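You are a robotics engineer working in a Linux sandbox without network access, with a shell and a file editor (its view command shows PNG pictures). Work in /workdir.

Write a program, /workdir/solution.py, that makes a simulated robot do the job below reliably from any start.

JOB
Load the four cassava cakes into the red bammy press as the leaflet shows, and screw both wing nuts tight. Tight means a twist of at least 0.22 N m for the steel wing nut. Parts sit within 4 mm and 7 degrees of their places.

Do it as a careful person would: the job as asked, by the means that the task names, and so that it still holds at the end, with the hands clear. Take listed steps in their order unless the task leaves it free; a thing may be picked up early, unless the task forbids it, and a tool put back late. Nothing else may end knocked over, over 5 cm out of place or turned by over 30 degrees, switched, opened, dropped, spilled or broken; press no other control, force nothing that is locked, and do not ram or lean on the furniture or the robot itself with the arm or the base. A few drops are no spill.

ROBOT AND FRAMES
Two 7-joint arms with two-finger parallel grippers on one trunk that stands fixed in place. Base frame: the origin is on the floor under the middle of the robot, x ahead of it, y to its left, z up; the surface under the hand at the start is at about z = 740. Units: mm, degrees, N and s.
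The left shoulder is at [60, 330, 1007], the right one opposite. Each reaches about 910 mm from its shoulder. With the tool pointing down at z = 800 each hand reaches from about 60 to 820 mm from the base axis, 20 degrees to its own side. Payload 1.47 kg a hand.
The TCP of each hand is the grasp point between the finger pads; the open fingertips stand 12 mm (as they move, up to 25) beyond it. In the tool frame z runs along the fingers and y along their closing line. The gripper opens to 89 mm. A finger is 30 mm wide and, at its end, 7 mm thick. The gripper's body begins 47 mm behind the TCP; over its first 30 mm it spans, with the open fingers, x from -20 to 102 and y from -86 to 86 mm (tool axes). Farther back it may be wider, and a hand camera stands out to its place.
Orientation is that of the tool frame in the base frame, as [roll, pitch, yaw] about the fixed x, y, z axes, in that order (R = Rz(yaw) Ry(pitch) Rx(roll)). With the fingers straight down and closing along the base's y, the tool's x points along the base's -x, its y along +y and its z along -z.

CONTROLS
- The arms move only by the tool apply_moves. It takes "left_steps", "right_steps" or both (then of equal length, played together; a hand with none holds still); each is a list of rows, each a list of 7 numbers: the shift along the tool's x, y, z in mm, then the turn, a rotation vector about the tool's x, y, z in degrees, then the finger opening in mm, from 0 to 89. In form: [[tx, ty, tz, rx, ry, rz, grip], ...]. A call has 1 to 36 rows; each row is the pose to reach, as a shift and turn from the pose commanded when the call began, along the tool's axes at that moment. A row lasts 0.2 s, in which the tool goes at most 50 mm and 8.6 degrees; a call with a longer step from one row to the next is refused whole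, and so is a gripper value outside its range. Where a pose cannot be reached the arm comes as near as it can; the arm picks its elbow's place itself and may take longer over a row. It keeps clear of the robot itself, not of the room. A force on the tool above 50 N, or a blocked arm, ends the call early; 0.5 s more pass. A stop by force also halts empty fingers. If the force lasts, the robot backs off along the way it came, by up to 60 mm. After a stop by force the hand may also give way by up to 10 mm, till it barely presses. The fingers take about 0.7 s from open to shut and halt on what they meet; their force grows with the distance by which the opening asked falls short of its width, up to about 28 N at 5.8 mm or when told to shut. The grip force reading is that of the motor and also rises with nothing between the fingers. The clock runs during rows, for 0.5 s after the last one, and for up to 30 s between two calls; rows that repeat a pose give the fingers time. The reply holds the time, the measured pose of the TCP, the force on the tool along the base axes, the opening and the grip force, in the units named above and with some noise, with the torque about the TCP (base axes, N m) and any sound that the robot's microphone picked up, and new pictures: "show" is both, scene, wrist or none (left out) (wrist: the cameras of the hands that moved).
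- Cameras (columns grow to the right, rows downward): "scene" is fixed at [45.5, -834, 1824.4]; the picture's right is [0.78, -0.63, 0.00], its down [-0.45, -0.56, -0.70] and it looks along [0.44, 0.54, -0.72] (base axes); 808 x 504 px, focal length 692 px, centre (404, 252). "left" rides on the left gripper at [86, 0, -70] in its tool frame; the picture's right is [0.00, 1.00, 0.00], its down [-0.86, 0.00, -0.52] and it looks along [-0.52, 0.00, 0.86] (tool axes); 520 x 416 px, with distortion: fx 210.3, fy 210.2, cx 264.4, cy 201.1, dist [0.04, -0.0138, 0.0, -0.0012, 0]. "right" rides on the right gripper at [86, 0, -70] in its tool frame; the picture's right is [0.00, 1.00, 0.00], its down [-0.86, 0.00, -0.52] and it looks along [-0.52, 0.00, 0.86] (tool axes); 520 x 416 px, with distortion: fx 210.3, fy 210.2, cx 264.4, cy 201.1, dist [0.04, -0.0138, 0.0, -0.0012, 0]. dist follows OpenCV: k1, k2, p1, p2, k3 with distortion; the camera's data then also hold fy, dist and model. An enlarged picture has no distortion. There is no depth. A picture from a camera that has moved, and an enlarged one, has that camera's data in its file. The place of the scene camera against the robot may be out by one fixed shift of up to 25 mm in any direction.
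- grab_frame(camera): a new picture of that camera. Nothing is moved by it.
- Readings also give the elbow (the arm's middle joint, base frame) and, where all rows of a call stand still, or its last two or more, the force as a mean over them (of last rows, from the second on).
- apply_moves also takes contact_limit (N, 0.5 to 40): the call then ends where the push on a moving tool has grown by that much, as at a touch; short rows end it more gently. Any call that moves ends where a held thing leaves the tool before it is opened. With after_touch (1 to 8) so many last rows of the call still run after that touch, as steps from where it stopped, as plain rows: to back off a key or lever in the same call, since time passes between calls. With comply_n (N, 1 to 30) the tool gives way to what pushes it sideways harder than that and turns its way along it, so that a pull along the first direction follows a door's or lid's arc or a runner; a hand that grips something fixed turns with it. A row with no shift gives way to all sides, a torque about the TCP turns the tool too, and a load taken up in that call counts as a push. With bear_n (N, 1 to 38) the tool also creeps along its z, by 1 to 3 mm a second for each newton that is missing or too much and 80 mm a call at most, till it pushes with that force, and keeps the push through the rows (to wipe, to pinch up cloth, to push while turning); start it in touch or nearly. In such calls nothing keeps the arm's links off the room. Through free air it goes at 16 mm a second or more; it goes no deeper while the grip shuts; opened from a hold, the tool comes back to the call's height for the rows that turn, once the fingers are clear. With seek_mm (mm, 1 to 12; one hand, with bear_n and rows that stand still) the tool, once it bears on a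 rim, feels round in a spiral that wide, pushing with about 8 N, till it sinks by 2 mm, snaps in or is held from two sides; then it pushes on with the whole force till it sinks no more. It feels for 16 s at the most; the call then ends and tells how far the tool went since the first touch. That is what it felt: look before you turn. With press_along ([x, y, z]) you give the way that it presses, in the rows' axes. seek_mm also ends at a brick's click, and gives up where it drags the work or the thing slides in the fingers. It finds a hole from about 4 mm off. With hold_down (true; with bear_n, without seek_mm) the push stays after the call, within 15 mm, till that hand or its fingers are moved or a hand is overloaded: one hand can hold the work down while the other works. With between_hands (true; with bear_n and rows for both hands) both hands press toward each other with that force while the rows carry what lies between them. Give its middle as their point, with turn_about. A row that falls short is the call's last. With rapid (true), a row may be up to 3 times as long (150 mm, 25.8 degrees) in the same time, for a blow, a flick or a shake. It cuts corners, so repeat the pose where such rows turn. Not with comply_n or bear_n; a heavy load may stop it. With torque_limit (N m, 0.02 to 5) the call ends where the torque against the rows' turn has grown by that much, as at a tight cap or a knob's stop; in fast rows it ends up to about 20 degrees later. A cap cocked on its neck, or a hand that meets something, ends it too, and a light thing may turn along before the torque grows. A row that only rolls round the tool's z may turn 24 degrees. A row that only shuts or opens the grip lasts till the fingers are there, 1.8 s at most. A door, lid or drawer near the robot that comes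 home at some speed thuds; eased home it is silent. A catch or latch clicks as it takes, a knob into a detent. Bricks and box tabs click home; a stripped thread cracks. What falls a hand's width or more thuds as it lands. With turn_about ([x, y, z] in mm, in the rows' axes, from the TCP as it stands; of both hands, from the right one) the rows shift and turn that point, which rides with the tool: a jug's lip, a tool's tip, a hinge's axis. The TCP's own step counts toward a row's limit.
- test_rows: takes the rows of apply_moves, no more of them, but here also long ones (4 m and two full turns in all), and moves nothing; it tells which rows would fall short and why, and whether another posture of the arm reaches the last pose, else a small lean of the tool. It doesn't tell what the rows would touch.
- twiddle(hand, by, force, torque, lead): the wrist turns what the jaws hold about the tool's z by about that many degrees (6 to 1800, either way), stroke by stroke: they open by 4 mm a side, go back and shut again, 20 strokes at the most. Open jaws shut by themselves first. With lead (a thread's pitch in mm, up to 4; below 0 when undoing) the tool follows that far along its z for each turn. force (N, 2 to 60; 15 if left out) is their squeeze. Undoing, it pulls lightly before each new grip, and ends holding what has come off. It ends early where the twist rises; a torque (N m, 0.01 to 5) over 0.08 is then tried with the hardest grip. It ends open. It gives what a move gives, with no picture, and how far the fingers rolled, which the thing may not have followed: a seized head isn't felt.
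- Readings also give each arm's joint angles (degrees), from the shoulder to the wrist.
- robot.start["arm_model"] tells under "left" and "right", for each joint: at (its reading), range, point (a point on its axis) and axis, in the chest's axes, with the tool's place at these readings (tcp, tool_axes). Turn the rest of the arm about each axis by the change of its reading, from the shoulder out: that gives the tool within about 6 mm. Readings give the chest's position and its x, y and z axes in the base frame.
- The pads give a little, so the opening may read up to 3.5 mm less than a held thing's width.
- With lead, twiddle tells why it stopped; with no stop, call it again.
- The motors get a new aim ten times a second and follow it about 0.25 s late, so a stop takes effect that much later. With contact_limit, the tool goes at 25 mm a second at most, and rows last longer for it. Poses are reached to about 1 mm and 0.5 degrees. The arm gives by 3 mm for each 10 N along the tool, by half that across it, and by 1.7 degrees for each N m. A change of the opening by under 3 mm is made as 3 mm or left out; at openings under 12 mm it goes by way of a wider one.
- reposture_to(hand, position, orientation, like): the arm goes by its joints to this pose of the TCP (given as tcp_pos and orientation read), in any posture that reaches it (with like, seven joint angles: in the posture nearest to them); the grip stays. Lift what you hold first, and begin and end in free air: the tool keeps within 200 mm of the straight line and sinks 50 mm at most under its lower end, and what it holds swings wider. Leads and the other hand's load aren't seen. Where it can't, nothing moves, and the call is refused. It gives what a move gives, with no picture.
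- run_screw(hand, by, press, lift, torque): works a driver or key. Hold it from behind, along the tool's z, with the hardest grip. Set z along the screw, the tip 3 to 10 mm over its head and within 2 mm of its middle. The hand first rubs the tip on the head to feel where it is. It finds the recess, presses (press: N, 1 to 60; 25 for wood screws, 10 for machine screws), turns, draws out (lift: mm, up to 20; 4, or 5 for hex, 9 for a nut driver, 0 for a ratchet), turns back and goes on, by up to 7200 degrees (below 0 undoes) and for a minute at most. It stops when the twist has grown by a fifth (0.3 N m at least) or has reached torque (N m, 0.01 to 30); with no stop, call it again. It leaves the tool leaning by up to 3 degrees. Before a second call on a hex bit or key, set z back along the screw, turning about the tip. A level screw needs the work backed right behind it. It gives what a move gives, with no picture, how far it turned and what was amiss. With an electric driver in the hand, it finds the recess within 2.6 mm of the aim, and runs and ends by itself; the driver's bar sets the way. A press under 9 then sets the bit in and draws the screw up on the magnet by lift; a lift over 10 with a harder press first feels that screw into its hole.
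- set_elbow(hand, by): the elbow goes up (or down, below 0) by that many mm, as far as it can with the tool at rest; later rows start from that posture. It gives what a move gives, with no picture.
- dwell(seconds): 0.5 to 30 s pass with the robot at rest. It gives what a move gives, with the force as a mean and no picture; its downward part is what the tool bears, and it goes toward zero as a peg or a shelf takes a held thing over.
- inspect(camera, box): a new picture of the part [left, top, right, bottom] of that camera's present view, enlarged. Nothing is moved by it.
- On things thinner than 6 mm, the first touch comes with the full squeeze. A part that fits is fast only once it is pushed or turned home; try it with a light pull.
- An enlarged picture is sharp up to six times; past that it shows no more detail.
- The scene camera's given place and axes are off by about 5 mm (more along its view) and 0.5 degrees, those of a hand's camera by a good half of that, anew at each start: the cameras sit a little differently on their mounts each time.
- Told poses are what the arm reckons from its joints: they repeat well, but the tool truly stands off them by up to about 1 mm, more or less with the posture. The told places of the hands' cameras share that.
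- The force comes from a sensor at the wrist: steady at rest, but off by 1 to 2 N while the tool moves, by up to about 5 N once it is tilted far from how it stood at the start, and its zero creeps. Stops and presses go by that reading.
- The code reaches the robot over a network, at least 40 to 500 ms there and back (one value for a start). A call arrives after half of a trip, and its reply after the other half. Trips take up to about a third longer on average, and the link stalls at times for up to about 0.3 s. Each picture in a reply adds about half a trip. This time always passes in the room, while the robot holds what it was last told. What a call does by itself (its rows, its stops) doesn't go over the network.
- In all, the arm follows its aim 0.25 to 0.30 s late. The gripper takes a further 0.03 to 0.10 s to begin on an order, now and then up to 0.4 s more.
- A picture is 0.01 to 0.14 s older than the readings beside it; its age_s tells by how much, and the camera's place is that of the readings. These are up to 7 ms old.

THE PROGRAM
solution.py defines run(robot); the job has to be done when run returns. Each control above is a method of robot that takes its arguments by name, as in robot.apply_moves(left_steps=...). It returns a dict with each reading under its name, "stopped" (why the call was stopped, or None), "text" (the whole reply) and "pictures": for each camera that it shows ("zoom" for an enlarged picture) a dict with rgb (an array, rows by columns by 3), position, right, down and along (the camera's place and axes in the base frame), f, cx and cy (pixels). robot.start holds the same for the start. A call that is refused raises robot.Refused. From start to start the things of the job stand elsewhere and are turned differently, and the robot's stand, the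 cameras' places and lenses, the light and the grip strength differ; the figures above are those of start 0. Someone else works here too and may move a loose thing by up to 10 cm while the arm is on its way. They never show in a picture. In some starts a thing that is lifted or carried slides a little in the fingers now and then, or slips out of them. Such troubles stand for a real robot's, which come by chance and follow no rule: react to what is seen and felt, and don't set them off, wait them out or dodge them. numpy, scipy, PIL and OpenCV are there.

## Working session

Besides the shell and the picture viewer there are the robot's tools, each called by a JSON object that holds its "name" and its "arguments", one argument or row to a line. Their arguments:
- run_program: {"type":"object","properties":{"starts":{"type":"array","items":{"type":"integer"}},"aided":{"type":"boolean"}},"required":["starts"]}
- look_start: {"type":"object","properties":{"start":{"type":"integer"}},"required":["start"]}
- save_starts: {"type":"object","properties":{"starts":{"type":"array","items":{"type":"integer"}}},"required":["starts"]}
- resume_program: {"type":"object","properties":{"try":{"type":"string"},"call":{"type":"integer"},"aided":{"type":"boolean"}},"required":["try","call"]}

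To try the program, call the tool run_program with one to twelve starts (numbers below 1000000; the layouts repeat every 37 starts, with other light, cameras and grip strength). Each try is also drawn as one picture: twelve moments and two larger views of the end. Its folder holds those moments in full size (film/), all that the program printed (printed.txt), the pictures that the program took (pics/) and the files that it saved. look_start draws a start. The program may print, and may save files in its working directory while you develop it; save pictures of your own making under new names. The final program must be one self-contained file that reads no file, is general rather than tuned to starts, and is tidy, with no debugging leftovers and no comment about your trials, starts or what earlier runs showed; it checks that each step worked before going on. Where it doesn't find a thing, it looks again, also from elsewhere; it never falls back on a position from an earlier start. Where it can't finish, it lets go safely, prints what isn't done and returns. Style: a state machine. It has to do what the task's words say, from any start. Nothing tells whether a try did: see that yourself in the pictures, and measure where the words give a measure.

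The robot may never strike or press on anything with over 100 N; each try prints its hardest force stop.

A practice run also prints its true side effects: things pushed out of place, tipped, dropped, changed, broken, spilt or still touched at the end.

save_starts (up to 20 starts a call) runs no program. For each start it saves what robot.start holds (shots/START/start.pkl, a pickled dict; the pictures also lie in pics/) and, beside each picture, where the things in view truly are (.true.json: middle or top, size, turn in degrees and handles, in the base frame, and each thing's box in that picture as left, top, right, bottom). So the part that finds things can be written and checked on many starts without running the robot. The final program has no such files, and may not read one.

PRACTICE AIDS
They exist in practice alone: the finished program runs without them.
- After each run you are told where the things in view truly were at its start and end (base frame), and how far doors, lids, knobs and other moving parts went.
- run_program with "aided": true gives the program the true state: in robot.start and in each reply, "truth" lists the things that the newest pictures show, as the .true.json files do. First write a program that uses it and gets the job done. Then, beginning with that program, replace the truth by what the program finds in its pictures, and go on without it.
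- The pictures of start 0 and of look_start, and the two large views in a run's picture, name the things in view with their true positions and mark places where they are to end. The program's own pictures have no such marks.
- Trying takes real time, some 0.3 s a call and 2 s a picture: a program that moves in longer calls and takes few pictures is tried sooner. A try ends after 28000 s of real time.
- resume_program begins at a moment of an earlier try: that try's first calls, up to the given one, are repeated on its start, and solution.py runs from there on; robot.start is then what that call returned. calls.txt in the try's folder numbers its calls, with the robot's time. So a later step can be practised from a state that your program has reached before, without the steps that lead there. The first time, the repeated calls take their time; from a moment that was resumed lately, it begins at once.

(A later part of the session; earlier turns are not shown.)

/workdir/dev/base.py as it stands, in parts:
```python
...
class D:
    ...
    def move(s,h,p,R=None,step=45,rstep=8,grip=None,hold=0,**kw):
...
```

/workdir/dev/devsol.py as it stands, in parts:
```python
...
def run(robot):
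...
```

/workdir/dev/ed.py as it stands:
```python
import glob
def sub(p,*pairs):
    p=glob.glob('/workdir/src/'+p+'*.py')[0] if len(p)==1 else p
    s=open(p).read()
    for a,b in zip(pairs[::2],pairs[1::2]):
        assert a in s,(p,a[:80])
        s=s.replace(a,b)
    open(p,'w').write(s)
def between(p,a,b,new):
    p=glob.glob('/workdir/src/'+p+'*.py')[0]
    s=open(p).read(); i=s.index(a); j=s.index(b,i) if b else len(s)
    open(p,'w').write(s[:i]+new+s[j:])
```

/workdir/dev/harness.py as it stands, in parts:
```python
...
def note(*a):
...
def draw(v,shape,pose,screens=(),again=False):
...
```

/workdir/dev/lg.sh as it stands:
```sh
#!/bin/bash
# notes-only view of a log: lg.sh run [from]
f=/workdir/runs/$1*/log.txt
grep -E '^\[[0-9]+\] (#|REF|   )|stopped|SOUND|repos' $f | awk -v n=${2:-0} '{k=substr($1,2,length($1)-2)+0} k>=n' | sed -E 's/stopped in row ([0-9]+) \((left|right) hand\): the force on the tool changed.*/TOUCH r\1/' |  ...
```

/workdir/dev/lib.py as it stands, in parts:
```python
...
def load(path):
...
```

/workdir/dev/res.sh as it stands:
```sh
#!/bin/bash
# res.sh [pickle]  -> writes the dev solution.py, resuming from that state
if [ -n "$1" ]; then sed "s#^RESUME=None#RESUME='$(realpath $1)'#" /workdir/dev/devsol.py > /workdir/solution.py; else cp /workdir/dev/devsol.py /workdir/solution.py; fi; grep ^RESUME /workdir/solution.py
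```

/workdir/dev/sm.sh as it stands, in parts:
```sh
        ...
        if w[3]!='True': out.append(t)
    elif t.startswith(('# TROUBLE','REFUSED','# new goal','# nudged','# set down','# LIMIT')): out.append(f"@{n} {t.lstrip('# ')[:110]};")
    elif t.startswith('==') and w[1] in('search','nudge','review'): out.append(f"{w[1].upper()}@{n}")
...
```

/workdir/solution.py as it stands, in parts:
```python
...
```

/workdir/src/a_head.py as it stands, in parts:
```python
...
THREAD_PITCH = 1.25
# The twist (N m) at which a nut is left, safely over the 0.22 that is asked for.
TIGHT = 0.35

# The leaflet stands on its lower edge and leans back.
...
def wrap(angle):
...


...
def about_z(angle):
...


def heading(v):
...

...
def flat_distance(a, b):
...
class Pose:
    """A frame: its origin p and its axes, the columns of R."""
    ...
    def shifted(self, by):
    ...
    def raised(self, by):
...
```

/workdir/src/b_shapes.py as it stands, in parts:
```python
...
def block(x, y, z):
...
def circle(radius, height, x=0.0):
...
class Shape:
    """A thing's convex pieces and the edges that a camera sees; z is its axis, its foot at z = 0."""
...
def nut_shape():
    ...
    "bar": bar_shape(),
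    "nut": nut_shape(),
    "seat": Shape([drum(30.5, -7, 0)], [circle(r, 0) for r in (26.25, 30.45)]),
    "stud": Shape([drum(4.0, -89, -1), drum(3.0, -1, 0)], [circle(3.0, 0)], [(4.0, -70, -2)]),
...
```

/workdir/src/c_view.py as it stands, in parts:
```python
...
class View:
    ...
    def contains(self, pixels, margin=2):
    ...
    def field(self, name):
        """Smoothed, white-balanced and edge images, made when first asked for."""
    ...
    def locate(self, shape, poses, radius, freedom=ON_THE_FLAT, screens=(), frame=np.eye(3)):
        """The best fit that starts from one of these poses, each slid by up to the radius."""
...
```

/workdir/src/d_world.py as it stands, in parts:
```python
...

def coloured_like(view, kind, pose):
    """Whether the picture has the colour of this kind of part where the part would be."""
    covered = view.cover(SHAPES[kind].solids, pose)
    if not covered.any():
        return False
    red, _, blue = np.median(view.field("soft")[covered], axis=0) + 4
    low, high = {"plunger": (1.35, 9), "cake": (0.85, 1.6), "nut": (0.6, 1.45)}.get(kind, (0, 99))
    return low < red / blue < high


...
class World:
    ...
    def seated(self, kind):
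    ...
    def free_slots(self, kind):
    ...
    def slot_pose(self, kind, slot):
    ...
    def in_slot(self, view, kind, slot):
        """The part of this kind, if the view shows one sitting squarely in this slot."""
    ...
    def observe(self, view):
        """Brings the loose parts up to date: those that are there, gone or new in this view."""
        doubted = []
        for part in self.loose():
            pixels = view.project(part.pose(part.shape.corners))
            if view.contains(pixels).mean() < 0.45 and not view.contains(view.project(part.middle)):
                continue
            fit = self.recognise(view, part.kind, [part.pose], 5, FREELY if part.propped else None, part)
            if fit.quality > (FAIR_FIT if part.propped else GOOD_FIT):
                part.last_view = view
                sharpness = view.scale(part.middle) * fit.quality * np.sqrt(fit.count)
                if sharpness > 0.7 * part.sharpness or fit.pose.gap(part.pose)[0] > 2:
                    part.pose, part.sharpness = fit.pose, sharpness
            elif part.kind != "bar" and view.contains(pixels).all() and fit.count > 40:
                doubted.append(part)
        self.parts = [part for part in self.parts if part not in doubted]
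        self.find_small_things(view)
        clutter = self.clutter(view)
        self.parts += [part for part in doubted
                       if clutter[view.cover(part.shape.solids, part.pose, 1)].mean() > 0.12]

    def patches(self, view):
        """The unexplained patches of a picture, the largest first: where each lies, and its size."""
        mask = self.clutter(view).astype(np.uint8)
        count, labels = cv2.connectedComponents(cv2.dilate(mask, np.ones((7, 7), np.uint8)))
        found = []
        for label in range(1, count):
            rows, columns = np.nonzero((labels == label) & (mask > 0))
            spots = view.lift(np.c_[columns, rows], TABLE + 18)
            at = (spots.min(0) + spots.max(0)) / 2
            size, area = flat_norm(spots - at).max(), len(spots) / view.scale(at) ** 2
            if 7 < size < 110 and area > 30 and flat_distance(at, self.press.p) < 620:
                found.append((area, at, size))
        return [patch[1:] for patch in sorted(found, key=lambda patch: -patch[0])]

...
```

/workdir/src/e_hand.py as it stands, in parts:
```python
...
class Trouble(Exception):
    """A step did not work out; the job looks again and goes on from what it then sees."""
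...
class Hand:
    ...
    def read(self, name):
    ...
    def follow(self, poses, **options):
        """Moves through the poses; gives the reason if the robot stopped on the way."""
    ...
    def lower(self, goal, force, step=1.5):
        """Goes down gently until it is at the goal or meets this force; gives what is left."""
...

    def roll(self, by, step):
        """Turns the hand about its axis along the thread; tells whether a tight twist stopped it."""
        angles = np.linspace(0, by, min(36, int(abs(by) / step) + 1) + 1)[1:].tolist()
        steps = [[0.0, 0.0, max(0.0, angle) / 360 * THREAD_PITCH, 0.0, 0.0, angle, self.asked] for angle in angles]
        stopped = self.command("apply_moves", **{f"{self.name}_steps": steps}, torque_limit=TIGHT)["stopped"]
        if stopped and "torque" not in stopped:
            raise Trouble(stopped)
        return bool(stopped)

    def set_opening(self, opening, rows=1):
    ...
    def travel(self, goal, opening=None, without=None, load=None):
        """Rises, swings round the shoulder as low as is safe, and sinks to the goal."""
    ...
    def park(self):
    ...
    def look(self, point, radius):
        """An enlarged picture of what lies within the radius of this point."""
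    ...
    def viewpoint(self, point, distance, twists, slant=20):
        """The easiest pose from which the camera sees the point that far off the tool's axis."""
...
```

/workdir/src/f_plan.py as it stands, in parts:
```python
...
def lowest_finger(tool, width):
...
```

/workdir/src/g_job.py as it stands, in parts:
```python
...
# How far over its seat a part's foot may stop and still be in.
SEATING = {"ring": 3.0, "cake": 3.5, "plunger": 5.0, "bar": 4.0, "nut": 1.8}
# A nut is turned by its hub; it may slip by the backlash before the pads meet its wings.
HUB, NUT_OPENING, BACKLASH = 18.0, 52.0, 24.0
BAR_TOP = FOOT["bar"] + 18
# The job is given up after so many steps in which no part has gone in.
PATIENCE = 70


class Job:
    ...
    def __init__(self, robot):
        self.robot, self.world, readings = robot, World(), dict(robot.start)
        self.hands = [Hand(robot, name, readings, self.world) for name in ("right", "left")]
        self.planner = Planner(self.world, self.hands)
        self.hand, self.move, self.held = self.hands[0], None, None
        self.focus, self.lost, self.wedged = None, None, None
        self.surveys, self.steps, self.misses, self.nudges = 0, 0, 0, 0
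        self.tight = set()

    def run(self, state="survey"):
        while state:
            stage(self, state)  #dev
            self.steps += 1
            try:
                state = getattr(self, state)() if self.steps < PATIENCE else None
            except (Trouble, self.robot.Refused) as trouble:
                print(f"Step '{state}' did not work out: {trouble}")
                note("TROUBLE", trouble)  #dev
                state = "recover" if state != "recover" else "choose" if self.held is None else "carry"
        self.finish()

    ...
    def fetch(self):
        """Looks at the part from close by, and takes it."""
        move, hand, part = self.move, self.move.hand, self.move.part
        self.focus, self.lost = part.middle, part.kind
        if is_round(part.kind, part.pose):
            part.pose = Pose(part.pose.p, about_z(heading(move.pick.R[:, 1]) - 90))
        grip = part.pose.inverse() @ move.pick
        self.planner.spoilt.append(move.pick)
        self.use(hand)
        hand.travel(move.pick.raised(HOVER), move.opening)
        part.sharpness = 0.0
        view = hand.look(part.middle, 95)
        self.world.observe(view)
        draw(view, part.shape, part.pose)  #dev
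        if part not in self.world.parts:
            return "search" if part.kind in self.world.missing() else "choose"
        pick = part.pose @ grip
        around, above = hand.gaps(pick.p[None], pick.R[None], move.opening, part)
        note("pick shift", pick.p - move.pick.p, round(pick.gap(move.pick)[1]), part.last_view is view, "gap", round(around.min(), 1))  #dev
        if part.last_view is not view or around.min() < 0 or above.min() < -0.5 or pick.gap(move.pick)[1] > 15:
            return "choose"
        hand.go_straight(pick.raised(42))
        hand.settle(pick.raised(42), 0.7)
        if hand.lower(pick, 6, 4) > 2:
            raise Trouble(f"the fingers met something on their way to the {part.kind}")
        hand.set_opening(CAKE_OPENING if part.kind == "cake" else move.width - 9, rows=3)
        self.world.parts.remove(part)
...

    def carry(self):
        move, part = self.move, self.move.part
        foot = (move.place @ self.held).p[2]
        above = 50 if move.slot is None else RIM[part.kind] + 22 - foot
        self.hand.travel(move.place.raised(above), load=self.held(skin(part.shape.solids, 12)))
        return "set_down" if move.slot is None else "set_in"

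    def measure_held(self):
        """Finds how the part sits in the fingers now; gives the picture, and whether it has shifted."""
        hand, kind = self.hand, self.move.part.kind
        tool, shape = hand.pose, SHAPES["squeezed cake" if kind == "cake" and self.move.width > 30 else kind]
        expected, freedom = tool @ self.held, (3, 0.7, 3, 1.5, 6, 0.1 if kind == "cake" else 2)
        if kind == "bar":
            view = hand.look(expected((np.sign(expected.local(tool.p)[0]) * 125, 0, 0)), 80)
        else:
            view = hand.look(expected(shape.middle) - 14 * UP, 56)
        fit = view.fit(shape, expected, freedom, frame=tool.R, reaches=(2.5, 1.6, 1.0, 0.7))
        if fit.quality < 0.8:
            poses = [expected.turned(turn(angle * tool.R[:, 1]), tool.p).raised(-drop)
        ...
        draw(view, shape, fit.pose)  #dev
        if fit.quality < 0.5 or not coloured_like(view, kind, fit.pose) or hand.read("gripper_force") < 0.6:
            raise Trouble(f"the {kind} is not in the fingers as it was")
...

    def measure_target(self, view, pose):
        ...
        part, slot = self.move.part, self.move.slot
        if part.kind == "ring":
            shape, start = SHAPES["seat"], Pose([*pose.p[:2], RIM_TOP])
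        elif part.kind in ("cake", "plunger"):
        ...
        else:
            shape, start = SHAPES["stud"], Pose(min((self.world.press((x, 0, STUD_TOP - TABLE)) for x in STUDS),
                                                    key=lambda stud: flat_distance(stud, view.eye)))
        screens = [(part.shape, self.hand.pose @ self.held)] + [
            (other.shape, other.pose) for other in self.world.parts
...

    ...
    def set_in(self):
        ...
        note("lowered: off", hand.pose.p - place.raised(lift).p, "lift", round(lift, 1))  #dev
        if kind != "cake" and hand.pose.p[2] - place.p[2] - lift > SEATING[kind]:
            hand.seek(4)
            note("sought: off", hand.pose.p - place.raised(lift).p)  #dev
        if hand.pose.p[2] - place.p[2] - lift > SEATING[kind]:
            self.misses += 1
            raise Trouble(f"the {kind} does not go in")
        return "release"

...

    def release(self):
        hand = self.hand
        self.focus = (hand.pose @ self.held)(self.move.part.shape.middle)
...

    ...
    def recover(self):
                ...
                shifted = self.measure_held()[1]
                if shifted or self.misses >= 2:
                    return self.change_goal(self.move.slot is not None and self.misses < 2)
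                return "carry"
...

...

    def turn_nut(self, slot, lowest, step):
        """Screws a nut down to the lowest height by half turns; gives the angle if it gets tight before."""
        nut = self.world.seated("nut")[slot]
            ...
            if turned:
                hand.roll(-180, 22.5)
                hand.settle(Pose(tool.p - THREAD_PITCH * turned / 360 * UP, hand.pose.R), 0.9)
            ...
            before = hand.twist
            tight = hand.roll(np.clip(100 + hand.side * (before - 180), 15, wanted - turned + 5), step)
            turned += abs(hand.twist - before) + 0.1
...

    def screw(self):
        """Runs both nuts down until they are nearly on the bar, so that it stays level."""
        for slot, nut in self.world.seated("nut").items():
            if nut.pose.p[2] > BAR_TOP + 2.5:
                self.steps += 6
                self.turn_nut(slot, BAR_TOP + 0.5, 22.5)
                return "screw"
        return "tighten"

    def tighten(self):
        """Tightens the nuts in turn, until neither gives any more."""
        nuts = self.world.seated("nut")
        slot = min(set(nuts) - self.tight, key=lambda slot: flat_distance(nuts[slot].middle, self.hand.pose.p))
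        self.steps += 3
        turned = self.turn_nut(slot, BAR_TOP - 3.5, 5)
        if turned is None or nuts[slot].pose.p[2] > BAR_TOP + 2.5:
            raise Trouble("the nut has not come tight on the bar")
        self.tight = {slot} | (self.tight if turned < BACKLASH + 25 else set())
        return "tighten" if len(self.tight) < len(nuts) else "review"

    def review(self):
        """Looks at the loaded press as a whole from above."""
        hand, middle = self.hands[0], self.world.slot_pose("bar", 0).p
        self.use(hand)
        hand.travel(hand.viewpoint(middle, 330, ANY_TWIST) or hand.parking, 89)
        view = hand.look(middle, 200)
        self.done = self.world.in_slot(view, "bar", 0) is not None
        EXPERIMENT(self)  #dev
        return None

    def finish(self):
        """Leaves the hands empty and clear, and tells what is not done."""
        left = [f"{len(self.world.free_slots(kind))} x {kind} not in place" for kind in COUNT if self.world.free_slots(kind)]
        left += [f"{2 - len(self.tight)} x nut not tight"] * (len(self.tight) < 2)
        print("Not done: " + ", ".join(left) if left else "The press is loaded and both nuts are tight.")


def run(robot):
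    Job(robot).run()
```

View /workdir/runs/019_start2/film.png

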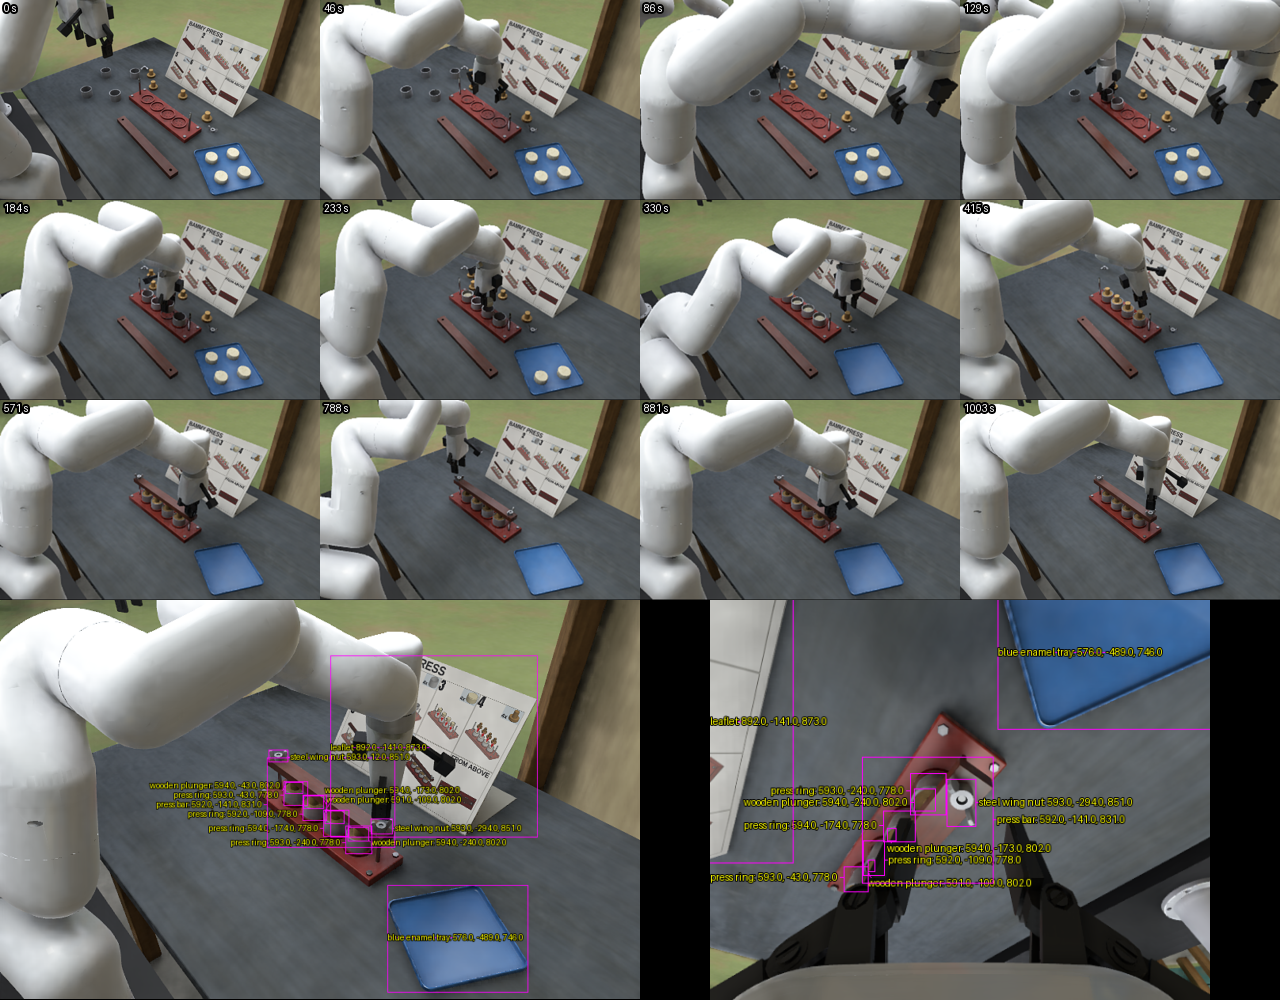

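```bash
cd /workdir; awk '{k=substr($1,2,length($1)-2)+0} k>=275' runs/019_start2/log.txt | grep -E '# (nut|turned|LIMIT)|torque grew' | sed -E "s/ apply ([0-9]+) \{'torque_limit': ([0-9.]+)\} t[0-9]+/ n\1 L\2/; s/ q \[.*\] stopped in (row [0-9]+).*/ \1/" | cut -c1-130; grep -o "^[0-9]* \|('nut', [^)]*)\|('bar', [^)]*)" runs/019_start2/truth.txt | tr -d '\n' | sed -E 's/([0-9]+) \(/\n\1 (/g' | awk '$1>=275' | sed -E "s/'//g; s/\.0//g" | cut -c1-120
```

```text
[300] r n9 L0.35 [592.1, -295.0, 873.1] [-179.8, 0.1, 15.9] F [0.0, 0.8, 0.2] op 9.0 17.6 24.1 row 5
[301] # turned 1005 of 1712 True
[303] # nut 0 0.94 140 [ 592.58 -295.41  843.  ] 29 lean 0.2
[305] # nut 0 0.9 143 [ 591.9  -295.81  842.01] 28 lean 0.1
[310] r n6 L0.35 [593.1, -295.0, 873.0] [-179.7, -0.3, -2.3] F [0.5, 2.3, 0.0] op 9.0 17.6 23.9 row 4
[311] # turned 31 of 436 True
[313] # nut 0 0.86 140 [ 592.24 -295.59  842.49] 6 lean 0.4
[315] # nut 1 0.9 144 [592.57  10.46 846.72] 130 lean 0.4
[345] r n9 L0.35 [592.6, 11.0, 872.5] [-180.0, 0.0, 12.3] F [-0.1, 1.4, 0.2] op 9.0 17.3 25.5 row 6
[346] # turned 1200 of 1792 True
[348] # nut 1 0.92 139 [592.67  10.37 842.46] 28 lean 0.2
[350] # nut 1 0.87 144 [592.47  10.33 842.41] 28 lean 0.1
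[355] r n20 L0.35 [592.8, 11.0, 872.7] [-179.8, 0.0, 3.8] F [-0.5, 1.1, 0.2] op 9.0 16.8 24.7 row 7
[356] # turned 24 of 1703 True
[358] # nut 1 0.93 137 [592.87  10.5  842.97] 23 lean 0.0
[362] # nut 1 0.9 144 [592.31  10.2  842.2 ] 23 lean 0.2
[366] r n5 L0.35 [592.7, 11.0, 872.7] [-179.9, -0.1, -8.6] F [0.3, 0.3, 0.3] op 9.0 17.9 21.0 row 4
[367] # turned 31 of 489 True
[369] # nut 1 0.91 139 [592.86  10.35 842.95] -2 lean 0.2
[371] # nut 1 0.9 144 [592.55  10.46 842.74] -2 lean 0.3
[375] r n3 L0.35 [593.7, 10.5, 874.1] [-179.8, 0.6, -31.3] F [0.5, 0.6, 0.5] op 9.0 17.6 20.6 row 3
[376] # turned 29 of 645 True
[378] # nut 1 0.93 137 [592.42  10.77 842.3 ] 159 lean 0.4
[380] # nut 1 0.89 144 [592.65  10.71 842.56] 159 lean 0.1
[408] r n36 L0.35 [592.9, 11.3, 868.6] [-179.9, 0.1, -66.2] F [-0.3, 0.5, -0.1] op 9.0 16.8 22.0 row 36
[409] # turned 1126 of 1745 True
[411] # nut 1 0.85 137 [592.84  11.04 838.58] 137 lean 0.4
[413] # nut 0 0.87 144 [ 592.33 -295.52  842.98] 6 lean 0.1
[425] r n36 L0.35 [592.5, -294.8, 871.5] [-179.9, 0.0, -33.7] F [0.0, 1.2, 0.1] op 9.0 16.8 22.7 row 25
[426] # turned 400 of 1867 True
[428] # nut 0 0.86 138 [ 592.24 -295.11  841.12] 167 lean 0.1
[431] # nut 1 0.91 143 [592.58  10.74 839.81] 138 lean 0.7
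[435] r n36 L0.35 [592.9, 11.1, 870.0] [179.8, -0.3, 112.2] F [-0.4, 0.5, 0.2] op 9.0 16.8 22.0 row 7
[436] # turned 26 of 953 True
[438] # nut 1 0.85 139 [592.67  10.6  839.86] 133 lean 0.5
[440] # LIMIT 0.35
[442] # nut 0 0.89 143 [ 591.67 -295.21  840.38] 167 lean 0.3
[446] r n28 L0.35 [592.3, -294.6, 870.7] [-179.7, -0.1, -37.2] F [0.0, 0.7, 0.0] op 9.0 16.8 22.5 row 10
[447] # turned 25 of 1548 True
[449] # nut 0 0.87 137 [ 592.24 -295.09  840.84] 165 lean 0.1
[449] # LIMIT 0.25
[451] # nut 0 0.88 144 [ 591.69 -295.37  840.22] 165 lean 0.4
[459] r n36 L0.25 [592.5, -295.2, 870.5] [179.7, -0.2, 68.3] F [-0.3, 0.6, 0.3] op 9.0 16.8 21.7 row 4
[460] # turned 97 of 1503 True
[462] # nut 0 0.92 136 [ 592.56 -295.5   841.11] 90 lean 0.2
[462] # LIMIT 0.5
[464] # nut 0 0.87 147 [ 592.55 -295.8   841.04] 91 lean 0.1
[480] r n36 L0.5 [592.6, -295.0, 869.9] [-179.7, 0.4, -23.7] F [-0.6, 2.8, 0.1] op 9.0 16.8 19.9 row 23
[481] # turned 655 of 1739 True
[483] # nut 0 0.89 135 [ 592.7  -295.15  839.45] -1 lean 0.5
[483] # LIMIT 0.65
[485] # nut 0 0.88 144 [ 591.95 -295.44  838.49] -1 lean 0.3
[490] r n33 L0.65 [592.3, -295.0, 868.6] [-179.4, 0.4, -37.7] F [0.0, 1.9, 0.1] op 9.0 17.3 24.6 row 15
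[491] # turned 38 of 1005 True
[493] # nut 0 0.87 135 [ 592.23 -294.9   838.31] 166 lean 0.2
[493] # LIMIT 0.8
[495] # nut 0 0.89 142 [ 591.67 -295.37  837.73] 166 lean 0.5
[499] r n28 L0.8 [592.6, -294.9, 867.9] [-179.8, 0.0, -38.7] F [0.9, 0.2, 0.3] op 9.0 17.3 21.5 row 11
[500] # turned 24 of 785 True
[502] # nut 0 0.87 136 [ 592.08 -295.12  838.39] 165 lean 0.2
[502] # LIMIT 1.0
[504] # nut 0 0.89 143 [ 591.65 -295.22  837.71] 165 lean 0.5
[508] r n28 L1.0 [591.9, -294.7, 868.0] [-179.7, 0.1, -40.6] F [-0.5, 0.1, 1.1] op 9.0 17.9 21.8 row 11
[509] # turned 26 of 782 True
[511] # nut 0 0.86 139 [ 592.   -294.65  838.29] 164 lean 0.2
[511] # LIMIT 1.3
[513] # nut 0 0.7 140 [ 592.11 -295.16  838.84] 167 lean 0.7
[517] r n28 L1.3 [592.7, -294.5, 868.9] [-179.8, -0.3, -52.3] F [-0.1, 0.4, 0.2] op 9.0 17.9 22.2 row 16
[518] # turned 39 of 1107 True
[520] # nut 0 0.83 139 [ 592.2  -295.15  838.52] 152 lean 0.4
303 (bar, [594, -140, 834], 90, 0)(nut, [593, 12, 859], -50, 0)(nut, [593, -294, 855], 29, 0)
305 (bar, [594, -140, 834], 90, 0)(nut, [593, 12, 859], -50, 0)(nut, [593, -294, 855], 29, 0)
313 (bar, [594, -140, 834], 90, 0)(nut, [593, 12, 859], -50, 0)(nut, [593, -294, 855], 6, 0)
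315 (bar, [594, -140, 834], 90, 0)(nut, [593, 12, 859], -50, 0)(nut, [593, -294, 855], 6, 0)
348 (bar, [594, -140, 834], 90, 0)(nut, [593, 12, 855], -152, 0)(nut, [593, -294, 855], 6, 0)
350 (bar, [594, -140, 834], 90, 0)(nut, [593, 12, 855], -152, 0)(nut, [593, -294, 855], 6, 0)
358 (bar, [594, -140, 834], 90, 0)(nut, [593, 12, 855], -157, 0)(nut, [593, -294, 855], 6, 0)
362 (bar, [594, -140, 834], 90, 0)(nut, [593, 12, 855], -157, 0)(nut, [593, -294, 855], 6, 0)
369 (bar, [594, -140, 834], 90, 0)(nut, [593, 12, 855], 178, 0)(nut, [593, -294, 855], 6, 0)
371 (bar, [594, -140, 834], 90, 0)(nut, [593, 12, 855], 178, 0)(nut, [593, -294, 855], 6, 0)
378 (bar, [594, -140, 834], 90, 0)(nut, [593, 12, 855], 159, 0)(nut, [593, -294, 855], 6, 0)
380 (bar, [594, -140, 834], 90, 0)(nut, [593, 12, 855], 159, 0)(nut, [593, -294, 855], 6, 0)
411 (bar, [593, -141, 832], 90, 1)(nut, [593, 12, 851], 137, 0)(nut, [593, -294, 855], 6, 0)
413 (bar, [593, -141, 832], 90, 1)(nut, [593, 12, 851], 137, 0)(nut, [593, -294, 855], 6, 0)
428 (bar, [592, -141, 832], 90, 0)(nut, [593, 12, 851], 138, 0)(nut, [593, -294, 853], -12, 0)
431 (bar, [592, -141, 832], 90, 0)(nut, [593, 12, 851], 138, 0)(nut, [593, -294, 853], -12, 0)
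438 (bar, [592, -141, 832], 90, 0)(nut, [593, 12, 851], 134, 0)(nut, [593, -294, 854], -12, 0)
440 (bar, [592, -141, 832], 90, 0)(nut, [593, 12, 851], 134, 0)(nut, [593, -294, 854], -12, 0)
442 (bar, [592, -141, 832], 90, 0)(nut, [593, 12, 851], 134, 0)(nut, [593, -294, 854], -12, 0)
449 (bar, [592, -141, 832], 90, 0)(nut, [593, 12, 851], 134, 0)(nut, [593, -294, 853], -15, 0)
451 (bar, [592, -141, 832], 90, 0)(nut, [593, 12, 851], 134, 0)(nut, [593, -294, 853], -15, 0)
462 (bar, [592, -141, 832], 90, 0)(nut, [593, 12, 851], 134, 0)(nut, [593, -294, 853], -89, 0)
464 (bar, [592, -141, 832], 90, 0)(nut, [593, 12, 851], 134, 0)(nut, [593, -294, 853], -89, 0)
483 (bar, [592, -141, 831], 90, 0)(nut, [593, 12, 851], 134, 0)(nut, [593, -294, 851], 0, 0)
485 (bar, [592, -141, 831], 90, 0)(nut, [593, 12, 851], 134, 0)(nut, [593, -294, 851], 0, 0)
493 (bar, [592, -141, 831], 90, 0)(nut, [593, 12, 851], 134, 0)(nut, [593, -294, 851], -14, 0)
495 (bar, [592, -141, 831], 90, 0)(nut, [593, 12, 851], 134, 0)(nut, [593, -294, 851], -14, 0)
502 (bar, [592, -141, 831], 90, 0)(nut, [593, 12, 851], 134, 0)(nut, [593, -294, 851], -15, 0)
504 (bar, [592, -141, 831], 90, 0)(nut, [593, 12, 851], 134, 0)(nut, [593, -294, 851], -15, 0)
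511 (bar, [592, -141, 831], 90, 0)(nut, [593, 12, 851], 134, 0)(nut, [593, -294, 851], -15, 0)
513 (bar, [592, -141, 831], 90, 0)(nut, [593, 12, 851], 134, 0)(nut, [593, -294, 851], -15, 0)
520 (bar, [592, -141, 831], 90, 0)(nut, [593, 12, 851], 134, 0)(nut, [593, -294, 851], -27, 0)
```

```bash
cd /workdir; cat > dev/tr.py <<'E'
# tr.py RUN n [n...] : true parts at these inspect calls
import sys,glob
R=glob.glob('/workdir/runs/'+sys.argv[1]+'*')[0]
T={int(l.split()[0]):eval(l.split(' ',1)[1]) for l in open(R+'/truth.txt')}
kinds=[a for a in sys.argv[2:] if not a.isdigit()]
for n in [int(a) for a in sys.argv[2:] if a.isdigit()]:
    k=min(T,key=lambda k:(abs(k-n),k))
    print(k,' '.join(f"{a[0]}({c[0]:.0f},{c[1]:.0f},{c[2]:.0f}"+(f" t{t}" if t else '')+")" for a,c,y,t in sorted(T[k]) if (a in kinds if kinds else a not in('leaflet',))))
E
python dev/tr.py 019 213 227 303 411 483 ring cake plunger bar; dev/lg.sh 019 90 130 | awk '{k=substr($1,2,length($1)-2)+0} k<=228' | grep -E 'in slot|lowered'; awk '{k=substr($1,2,length($1)-2)+0} k>=219 && k<=227' runs/019_start2/log.txt | cut -c1-200
```

```text
214 b(429,-227,749) c(592,-110,771) c(595,-241,771) c(595,-174,771) c(595,-43,771) p(591,-109,802) p(594,-240,802) p(594,-173,802) p(594,-42,802) r(592,-109,778) r(593,-240,778) r(593,-43,778) r(594,-174,778)
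227 b(594,-140,834) c(592,-110,771) c(595,-241,771) c(595,-174,771) c(595,-43,771) p(591,-109,802) p(594,-240,802) p(594,-173,802) p(594,-42,802) r(592,-109,778) r(593,-240,778) r(593,-43,778) r(594,-174,778)
303 b(594,-140,834) c(592,-110,771) c(595,-241,771) c(595,-174,771) c(595,-43,771) p(591,-109,802) p(594,-240,802) p(594,-173,802) p(594,-42,802) r(592,-109,778) r(593,-240,778) r(593,-43,778) r(594,-174,778)
411 b(593,-141,832 t1) c(592,-110,771) c(595,-241,771) c(595,-174,771) c(595,-43,771) p(591,-109,802) p(594,-240,802) p(594,-173,802) p(594,-42,802) r(592,-109,778) r(593,-240,778) r(593,-43,778) r(594,-174,778)
483 b(592,-141,831) c(592,-110,771) c(595,-241,771) c(595,-174,771) c(595,-43,771) p(591,-109,802) p(594,-240,802) p(594,-173,802) p(594,-43,802) r(592,-109,778) r(593,-240,778) r(593,-43,778) r(594,-174,778)
[91] # lowered: off [ 0.72 -0.38  0.17] lift 0.0
[94] # in slot ring 1 0.92 209 [-0.83 -1.36  0.21] lean 0.1
[105] # lowered: off [-0.28 -0.57 -0.4 ] lift 28.0
[108] # in slot cake 3 0.91 46 [ 0.07 -1.48 -0.2 ] lean 0.2
[118] # lowered: off [ 0.53 -0.68 -0.01] lift 27.9
[121] # in slot cake 1 1.0 39 [ 2.13 -0.17 -0.15] lean 0.2
[134] # lowered: off [0.36 0.5  0.04] lift 28.3
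[137] # in slot cake 0 1.0 44 [ 0.75 -1.27 -0.21] lean 0.2
[149] # lowered: off [-0.95  0.03 -0.07] lift 28.1
[152] # in slot cake 2 0.95 40 [-2.14 -1.   -0.14] lean 0.1
[164] # lowered: off [ 0.89  0.35 -1.18] lift 0.0
[167] # in slot plunger 3 0.94 144 [-0.84 -0.55  0.3 ] lean 0.7
[178] # lowered: off [ 0.15  0.28 -1.4 ] lift 0.0
[181] # in slot plunger 1 0.98 105 [0.48 1.19 0.34] lean 0.8
[194] # lowered: off [ 0.33  0.22 -1.13] lift 0.0
[197] # in slot plunger 2 0.96 112 [-0.71  0.42  0.84] lean 0.8
[211] # lowered: off [ 0.33  0.29 -1.49] lift 0.0
[214] # in slot plunger 0 0.94 135 [ 0.37 -0.09  0.56] lean 0.5
[224] # lowered: off [0.15 0.09 2.09] lift 0.0
[227] # in slot bar 0 0.7 188 [ 0.1  -0.27 -0.64] lean 0.1
[219] r apply 3  t426 [432.0, -157.0, 766.3] [-179.7, -0.1, 86.3] F [-0.8, 0.2, 0.5] op 25.0 33.9 24.0 q [27, 12, -2, 141, 1, 27, -62] 
[219] == carry real 375
[220] r apply 14  t429 [594.6, -71.6, 898.2] [179.8, 0.4, 90.0] F [-0.2, 0.2, -1.5] op 25.0 33.9 23.8 q [29, 27, -4, 92, 2, 61, -65] 
[220] == set_in real 378
[221] r inspect [48, 0, 478, 344]
[221] # held 0.81 90 [-0.54 -0.13  1.75] lean 0.4
[221] # target 0.0 0 [0. 0. 0.]
[222] r apply 5  t431 [593.8, -70.8, 880.1] [-180.0, 0.1, 89.9] F [0.0, 0.2, -1.4] op 25.0 33.9 24.6 q [29, 28, -4, 93, 2, 58, -65] 
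[223] r apply 2  t432 [594.2, -70.5, 880.3] [-179.8, 0.0, 89.9] F [-0.3, 0.0, -1.3] op 25.0 33.9 24.2 q [29, 29, -4, 93, 2, 59, -65] 
[224] r apply 22 {'contact_limit': 4} t437 [594.3, -70.5, 851.8] [-179.7, -0.1, 89.9] F [-0.6, -0.5, 0.0] op 25.0 33.9 23.9 q [28, 31, -3, 94, 2, 55, -65] stopped in row 22 (right hand): the force on 
[224] # lowered: off [0.15 0.09 2.09] lift 0.0
[224] == release real 388
[225] r apply 1  t438 [594.3, -70.5, 851.9] [-179.7, 0.0, 89.9] F [-0.2, 0.0, 0.1] op 42.0 42.4 0.1 q [28, 31, -3, 94, 2, 55, -65] 
[226] r apply 9  t441 [593.9, -70.6, 912.3] [-179.8, -0.1, 89.9] F [-0.1, 0.1, 0.0] op 42.0 42.4 0.1 q [28, 27, -3, 90, 2, 63, -65] 
[226] == check real 390
[227] r inspect [12, 16, 512, 416]
[227] # in slot bar 0 0.7 188 [ 0.1  -0.27 -0.64] lean 0.1
[227] == choose real 391
[227] # move nut right 0 9 [ 673.45 -347.01  751.4 ] 0 tilt 0 0
[227] == fetch real 391
```

```bash
cd /workdir; grep -h '# calibrated' runs/01[239]*/log.txt | cut -c1-150; grep '# target' runs/019_start2/log.txt | cut -c1-60 | paste - - -; python - <<'E'
import json,glob
for s in (0,2):
    t=json.load(open(glob.glob(f'/workdir/shots/{s}/pics/*scene*.true.json')[0]))
    t=t if isinstance(t,list) else t.get('things',t)
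    print([ (a['name'],a.get('centre')) for a in t if 'leaf' in a['name'] or 'press' in a['name'] and 'ring' not in a['name']])
E
```

```text
[26] # calibrated right True [-0.71  2.46  1.45 -0.09 -0.26 -0.06] [593.14 -70.25 740.  ]
[33] # calibrated left True [-0.05 -0.86 -9.1  -0.24  0.    0.5 ] [591.93 -70.12 740.  ]
[29] # calibrated right True [-0.03  2.06  1.44 -0.26 -0.38 -0.18] [593.17 -70.21 740.  ]
[37] # calibrated left True [ 0.15 -1.01 -9.03 -0.3  -0.04  0.44] [591.9  -70.17 740.  ]
[28] # calibrated right True [ 2.41  0.05  3.2   0.12 -0.09 -0.12] [ 592.69 -142.54  740.  ]
[35] # calibrated left True [-1.09  2.39 -0.31 -0.09 -0.09  0.02] [ 593.99 -141.37  740.  ]
[43] # target 0.91 70 [ 0.71 -0.78 -0.13]	[60] # target 0.85 73 [ 0.46 -0.71  0.  ]	[76] # target 0.94 66 [-1.08 -1.08 -0.17]
[88] # target 0.81 63 [-0.99 -0.9  -0.24]	[101] # target 0.87 150 [-1.72 -0.87  0.52]	[115] # target 0.88 152 [ 0.46 -0.03  0.37]
[129] # target 0.86 152 [ 0.14 -0.33  0.4 ]	[144] # target 0.87 148 [-1.62 -0.74  0.39]	[159] # target 0.86 130 [-1.42 -0.86  0.6 ]
[174] # target 0.84 136 [0.83 0.45 0.68]	[189] # target 0.89 132 [-0.11  0.01  0.77]	[206] # target 0.84 131 [ 0.1  -0.37  0.03]
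[221] # target 0.0 0 [0. 0. 0.]	[235] # target 0.94 32 [-1.19 -0.72 -0.  ]	[266] # target 0.89 28 [-0.49 -0.73 -0.14]
[('press bar', [467.0, -141.0, 749.0])]
[('press bar', [429.0, -227.0, 749.0])]
```

```bash
cd /workdir
python - <<'E'
import json,glob,numpy as np
mx=[]
for s in range(20):
    t=json.load(open(glob.glob(f'/workdir/shots/{s}/pics/*scene*.true.json')[0]))
    t=t if isinstance(t,list) else t.get('things',t)
    L=[a for a in t if 'leaf' in a['name']]
    if not L: print(s,'no leaflet'); continue
    p=np.array(L[0]['centre'])-(300,0,0)
    d=np.array([np.array(a['centre'])-p for a in t if 'leaf' not in a['name']])
    nuts=[(round(a['centre'][0]),round(a['centre'][1]),a['tilt']) for a in t if 'nut' in a['name']]
    print(s,p[:2],len(d),'dx',d[:,0].min(),d[:,0].max(),'dy',d[:,1].min(),d[:,1].max(),nuts,[a['name'] for a in t if a['tilt']>5 and 'nut' not in a['name'] and 'leaf' not in a['name']])
E
```

```text
0 no leaflet
1 no leaflet
2 no leaflet
3 no leaflet
4 no leaflet
5 no leaflet
6 no leaflet
7 no leaflet
8 no leaflet
9 no leaflet
10 no leaflet
11 no leaflet
12 no leaflet
13 no leaflet
14 no leaflet
15 no leaflet
16 no leaflet
17 no leaflet
18 no leaflet
19 no leaflet
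```

```bash
cd /workdir; python - <<'E'
import json,glob,numpy as np
for s in range(20):
    T={}
    for f in glob.glob(f'/workdir/shots/{s}/pics/*.true.json'):
        t=json.load(open(f)); t=t if isinstance(t,list) else t.get('things',t)
        for a in t: T[(a['name'],tuple(a['centre']))]=a
    t=list(T.values())
    c=np.array([a['centre'] for a in t])
    nuts=[(round(a['centre'][0]),round(a['centre'][1]),a.get('tilt')) for a in t if 'nut' in a['name']]
    print(s,len(t),'x',c[:,0].min(),c[:,0].max(),'y',c[:,1].min(),c[:,1].max(),nuts,[a['name'] for a in t if a.get('tilt',0)>5 and 'nut' not in a['name'] and 'leaf' not in a['name']])
E
```

```text
0 15 x 437.0 728.0 y -464.0 281.0 [(728, 122, 0), (708, -256, 0)] []
1 15 x 460.0 801.0 y -540.0 225.0 [(750, 64, 90), (725, -348, 0)] []
2 15 x 418.0 759.0 y -543.0 273.0 [(759, 192, 90), (674, -346, 0)] []
3 15 x 473.0 826.0 y -416.0 305.0 [(826, 305, 90), (737, -274, 0)] []
4 15 x 439.0 791.0 y -540.0 187.0 [(539, 183, 90), (752, -376, 0)] []
5 15 x 455.0 775.0 y -491.0 286.0 [(616, 166, 90), (767, -341, 0)] []
6 15 x 373.0 821.0 y -598.0 246.0 [(486, -147, 90), (717, -405, 0)] []
7 15 x 385.0 733.0 y -615.0 136.0 [(510, 136, 90), (704, -451, 0)] []
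8 15 x 464.0 813.0 y -487.0 266.0 [(778, 58, 90), (786, -329, 0)] []
9 15 x 441.0 749.0 y -499.0 304.0 [(683, 210, 90), (749, -318, 90)] []
10 16 x 484.0 791.0 y -580.0 189.0 [(628, 148, 90), (778, -400, 0)] []
11 16 x 372.0 799.0 y -486.0 262.0 [(514, -105, 90), (740, -351, 0)] []
12 15 x 441.0 721.0 y -610.0 174.0 [(717, -4, 90), (718, -396, 0)] []
13 15 x 532.0 854.0 y -549.0 274.0 [(854, 146, 90), (779, -326, 0)] []
14 15 x 402.0 768.0 y -625.0 216.0 [(768, 100, 90), (495, -471, 90)] []
15 15 x 447.0 792.0 y -695.0 121.0 [(659, -163, 90), (683, -467, 0)] []
16 15 x 451.0 778.0 y -510.0 269.0 [(776, 64, 0), (778, -409, 90)] []
17 15 x 412.0 748.0 y -487.0 321.0 [(507, 264, 90), (685, -329, 90)] []
18 15 x 406.0 762.0 y -581.0 148.0 [(489, -67, 90), (734, -418, 0)] []
19 15 x 432.0 762.0 y -469.0 232.0 [(762, 174, 90), (723, -251, 90)] []
```

```bash
cd /workdir/dev; cat > /tmp/e.py <<'E'
import sys; sys.path.insert(0,'/workdir/dev')
from ed import *
sub('a','''# The twist (N m) at which a nut is left, safely over the 0.22 that is asked for.
TIGHT = 0.35
''','')
sub('e','def roll(self, by, step):','def roll(self, by, step, torque):','''tells whether a tight twist stopped it''','tells whether this torque stopped it','torque_limit=TIGHT','torque_limit=torque')
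sub('e','''    def roll(''','''    def wiggle(self):
        """Bears down a little and sways what it holds, so that it slips off a ledge."""
        pose = self.pose.raised(-1)
        swayed = [pose.turned(about_z(angle), pose.p) for angle in (0.8, -0.8)]
        swayed += [pose.shifted(side * pose.R[:, 1]) for side in (1.3, -1.3)]
        self.follow([*(pose for pose in swayed for _ in range(3)), pose])

    def roll(''')
sub('b','''    "nut": nut_shape(),
''','''    "bar end": Shape([block((-172, 172), (-17, 17), (0, 18))], [circle(5.0, 18, x) for x in STUDS]),
    "nut": nut_shape(),
''')
sub('d','''    red, _, blue = np.median(view.field("soft")[covered], axis=0) + 4
''','''    if kind == "bar":
        return view.fit(SHAPES["bar end"], pose, (1, 1, 0.01, 0.01, 0.01, 0.01)).quality > 0.4
    if kind == "cake" and np.median(view.field("colour")[covered]) < 0.95:
        return False
    red, _, blue = np.median(view.field("soft")[covered], axis=0) + 4
''','def coloured_like','def looks_like','coloured_like','looks_like',
'Whether the picture has the colour of this kind of part where the part would be.','Whether the picture has the colour of this kind of part where it would be, or the bar\'s holes.',
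'flat_distance(at, self.press.p) < 620','flat_distance(at, self.press.p) < 570',
'''            elif part.kind != "bar" and view.contains(pixels).all() and fit.count > 40:''','''            elif part.kind != "bar" and view.contains(pixels).all() and fit.count > 40:''')
sub('g','coloured_like','looks_like',
'"bar": 4.0, "nut": 1.8}','"bar": 4.0, "nut": 1.8}',
'BAR_TOP = FOOT["bar"] + 18\n','''BAR_TOP = FOOT["bar"] + 18
# The twist (N m) at which the nuts are left, and the most that is used to draw a high bar home.
TIGHT, TIGHTEST = 0.5, 0.8
''',
'''        self.tight = set()
''','''        self.run_down, self.tight, self.torque = set(), set(), TIGHT
''',
'''                state = getattr(self, state)() if self.steps < PATIENCE else None
''','''                state = getattr(self, state)() if self.steps < PATIENCE + 20 * (self.held is not None) else None
''',
'''                state = "recover" if state != "recover" else "choose" if self.held is None else "carry"
''','''                self.misses += 1
                state = "recover" if state != "recover" else "choose" if self.held is None else "let_go"
''',
'''        self.planner.spoilt.append(move.pick)
        self.use(hand)
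        hand.travel(move.pick.raised(HOVER), move.opening)
        part.sharpness = 0.0
        view = hand.look(part.middle, 95)
        self.world.observe(view)
        draw(view, part.shape, part.pose)  #dev
''','''        self.planner.spoilt.append(move.pick)
        self.use(hand)
        if part.kind == "bar" and move.slot is not None:
            self.sight_studs()
        hand.travel(move.pick.raised(HOVER), move.opening)
        part.sharpness = 0.0
        view = hand.look(part.middle, 180 if part.kind == "bar" else 95)
        self.world.observe(view)
        draw(view, part.shape, part.pose)  #dev
        if part.kind == "bar" and part.last_view is not view:
            self.world.parts.remove(part)
''',
'''    def carry(self):
''','''    def sight_studs(self):
        """Measures the studs from where the hand is going to hold the bar, which will hide them."""
        hand, press, shifts = self.hand, self.world.press, []
        hand.travel(self.move.place.raised(50), 89)
        studs = sorted((press((x, 0, STUD_TOP - TABLE)) for x in STUDS), key=lambda stud: flat_distance(stud, hand.pose.p))
        for stud in studs:
            view = hand.look(stud - 25 * UP, 40)
            screens = self.world.screens(stud, but=[SHAPES["press"]])
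            fit = view.locate(SHAPES["stud"], [Pose(stud)], 3, (3, 3, 0.01, 0.01, 0.01, 0.01), screens)
            note("stud", round(fit.quality, 2), fit.count, fit.pose.p - stud)  #dev
            draw(view, SHAPES["stud"], fit.pose, screens)  #dev
            if fit.quality < 0.5:
                break
            shifts.append(fit.pose.p - stud)
        if shifts:
            along = studs[1] - studs[0]
            angle = wrap(heading(along + shifts[-1] - shifts[0]) - heading(along))
            self.world.fixtures["press"] = press.turned(about_z(angle), studs[0]).shifted(shifts[0] * (1, 1, 0))

    def carry(self):
''',
'''        if part.kind == "ring":
            shape''','''        if part.kind == "bar":
            return np.zeros(3)
        if part.kind == "ring":
            shape''',
'''            shape, start = SHAPES["stud"], Pose(min((self.world.press((x, 0, STUD_TOP - TABLE)) for x in STUDS),
                                                    key=lambda stud: flat_distance(stud, view.eye)))
''','''            shape, start = SHAPES["stud"], Pose([*pose.p[:2], STUD_TOP])
''',
'''        if kind != "cake" and hand.pose.p[2] - place.p[2] - lift > SEATING[kind]:
''','''        if kind == "bar" and hand.pose.p[2] - place.p[2] < SEATING[kind]:
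            hand.wiggle()
            hand.lower(place.raised(-2), force, step)
            note("wiggled: off", hand.pose.p - place.p)  #dev
        if kind != "cake" and hand.pose.p[2] - place.p[2] - lift > SEATING[kind]:
''',
'''            self.misses += 1
            raise Trouble(f"the {kind} does not go in")''','''            raise Trouble(f"the {kind} does not go in")''',
'''    def release(self):
''','''    def let_go(self):
        """Lowers a part that it can take nowhere onto whatever is under it."""
        hand = self.hand
        self.move = self.move._replace(slot=None)
        hand.lower(hand.pose.raised(TABLE + 2 - lowest_finger(hand.pose, self.move.width)), 3, 3)
        return "release"

    def release(self):
''',
'''                if shifted or self.misses >= 2:
''','''                if self.misses > 4:
                    return "let_go"
                if shifted or self.misses >= 2:
''',
'''    def turn_nut(self, slot, lowest, step):
''','''    def turn_nut(self, slot, lowest, step, torque):
''','hand.roll(-180, 22.5)','hand.roll(-180, 22.5, torque)','wanted - turned + 5), step)','wanted - turned + 5), step, torque)',
)
between('g','    def screw(self)','def run(robot)','''    def screw(self):
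        """Runs both nuts down until they are nearly on the bar, so that it stays level."""
        for slot in sorted(set(self.world.seated("nut")) - self.run_down, reverse=self.hand.side > 0):
            self.turn_nut(slot, BAR_TOP + 0.5, 22.5, 0.7 * TIGHT)
            self.run_down.add(slot)
        return "tighten"

    def tighten(self):
        """Tightens the nuts in turn, until neither gives any more and the bar is home."""
        nuts = self.world.seated("nut")
        slot = min(set(nuts) - self.tight, key=lambda slot: flat_distance(nuts[slot].middle, self.hand.pose.p))
        self.steps += 3
        turned = self.turn_nut(slot, BAR_TOP - 4, 5, self.torque)
        if turned is None or nuts[slot].pose.p[2] > BAR_TOP + 4:
            raise Trouble("the nut has not come tight on the bar")
        self.tight = {slot} | (self.tight if turned < BACKLASH + 25 else set())
        if len(self.tight) < len(nuts):
            return "tighten"
        if np.mean([nut.pose.p[2] for nut in nuts.values()]) > BAR_TOP + 0.5 and self.torque < TIGHTEST:
            self.tight, self.torque = set(), TIGHTEST
            return "tighten"
        return "review"

    def review(self):
        """Draws back to where the hand's camera sees the whole press, and checks the bar."""
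        hand, middle = self.hands[0], self.world.slot_pose("bar", 0).p
        self.use(hand)
        hand.travel(hand.viewpoint(middle, 350, np.arange(230.0, 311, 20)) or hand.parking, 89)
        self.reviewed = self.world.in_slot(hand.look(middle, 200), "bar", 0) is not None
        return None

    def finish(self):
        """Tells what is not done, and in that case takes the hands out of the way."""
        undone = [f"{kind} {slot + 1} is not in its place" for kind in COUNT for slot in self.world.free_slots(kind)]
        undone += [f"nut {slot + 1} is not tight" for slot in range(COUNT["nut"]) if slot not in self.tight]
        if not undone:
            print("The press is loaded and both nuts are tight" + "." if self.reviewed else ", but the last look was unclear.")
            return
        print("Not done: " + "; ".join(undone) + ".")
        for hand in self.hands:
            try:
                hand.set_opening(max(hand.asked, hand.read("opening") + 10))
                hand.park()
            except (Trouble, self.robot.Refused) as trouble:
                print(f"The {hand.name} arm stays where it is: {trouble}")


''')
sub('g','''        self.run_down, self.tight, self.torque = set(), set(), TIGHT
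''','''        self.run_down, self.tight, self.torque, self.reviewed = set(), set(), TIGHT, False
''','''print("The press is loaded and both nuts are tight" + "." if self.reviewed else ", but the last look was unclear.")''','''print("The press is loaded and both nuts are tight" + ("." if self.reviewed else "; the last look was unclear."))''')
sub('/workdir/dev/sm.sh',"t.startswith(('# TROUBLE',","t.startswith(('# stud','# wiggled','# TROUBLE',")
E
python /tmp/e.py; ./res.sh
```

```text
RESUME=None
```

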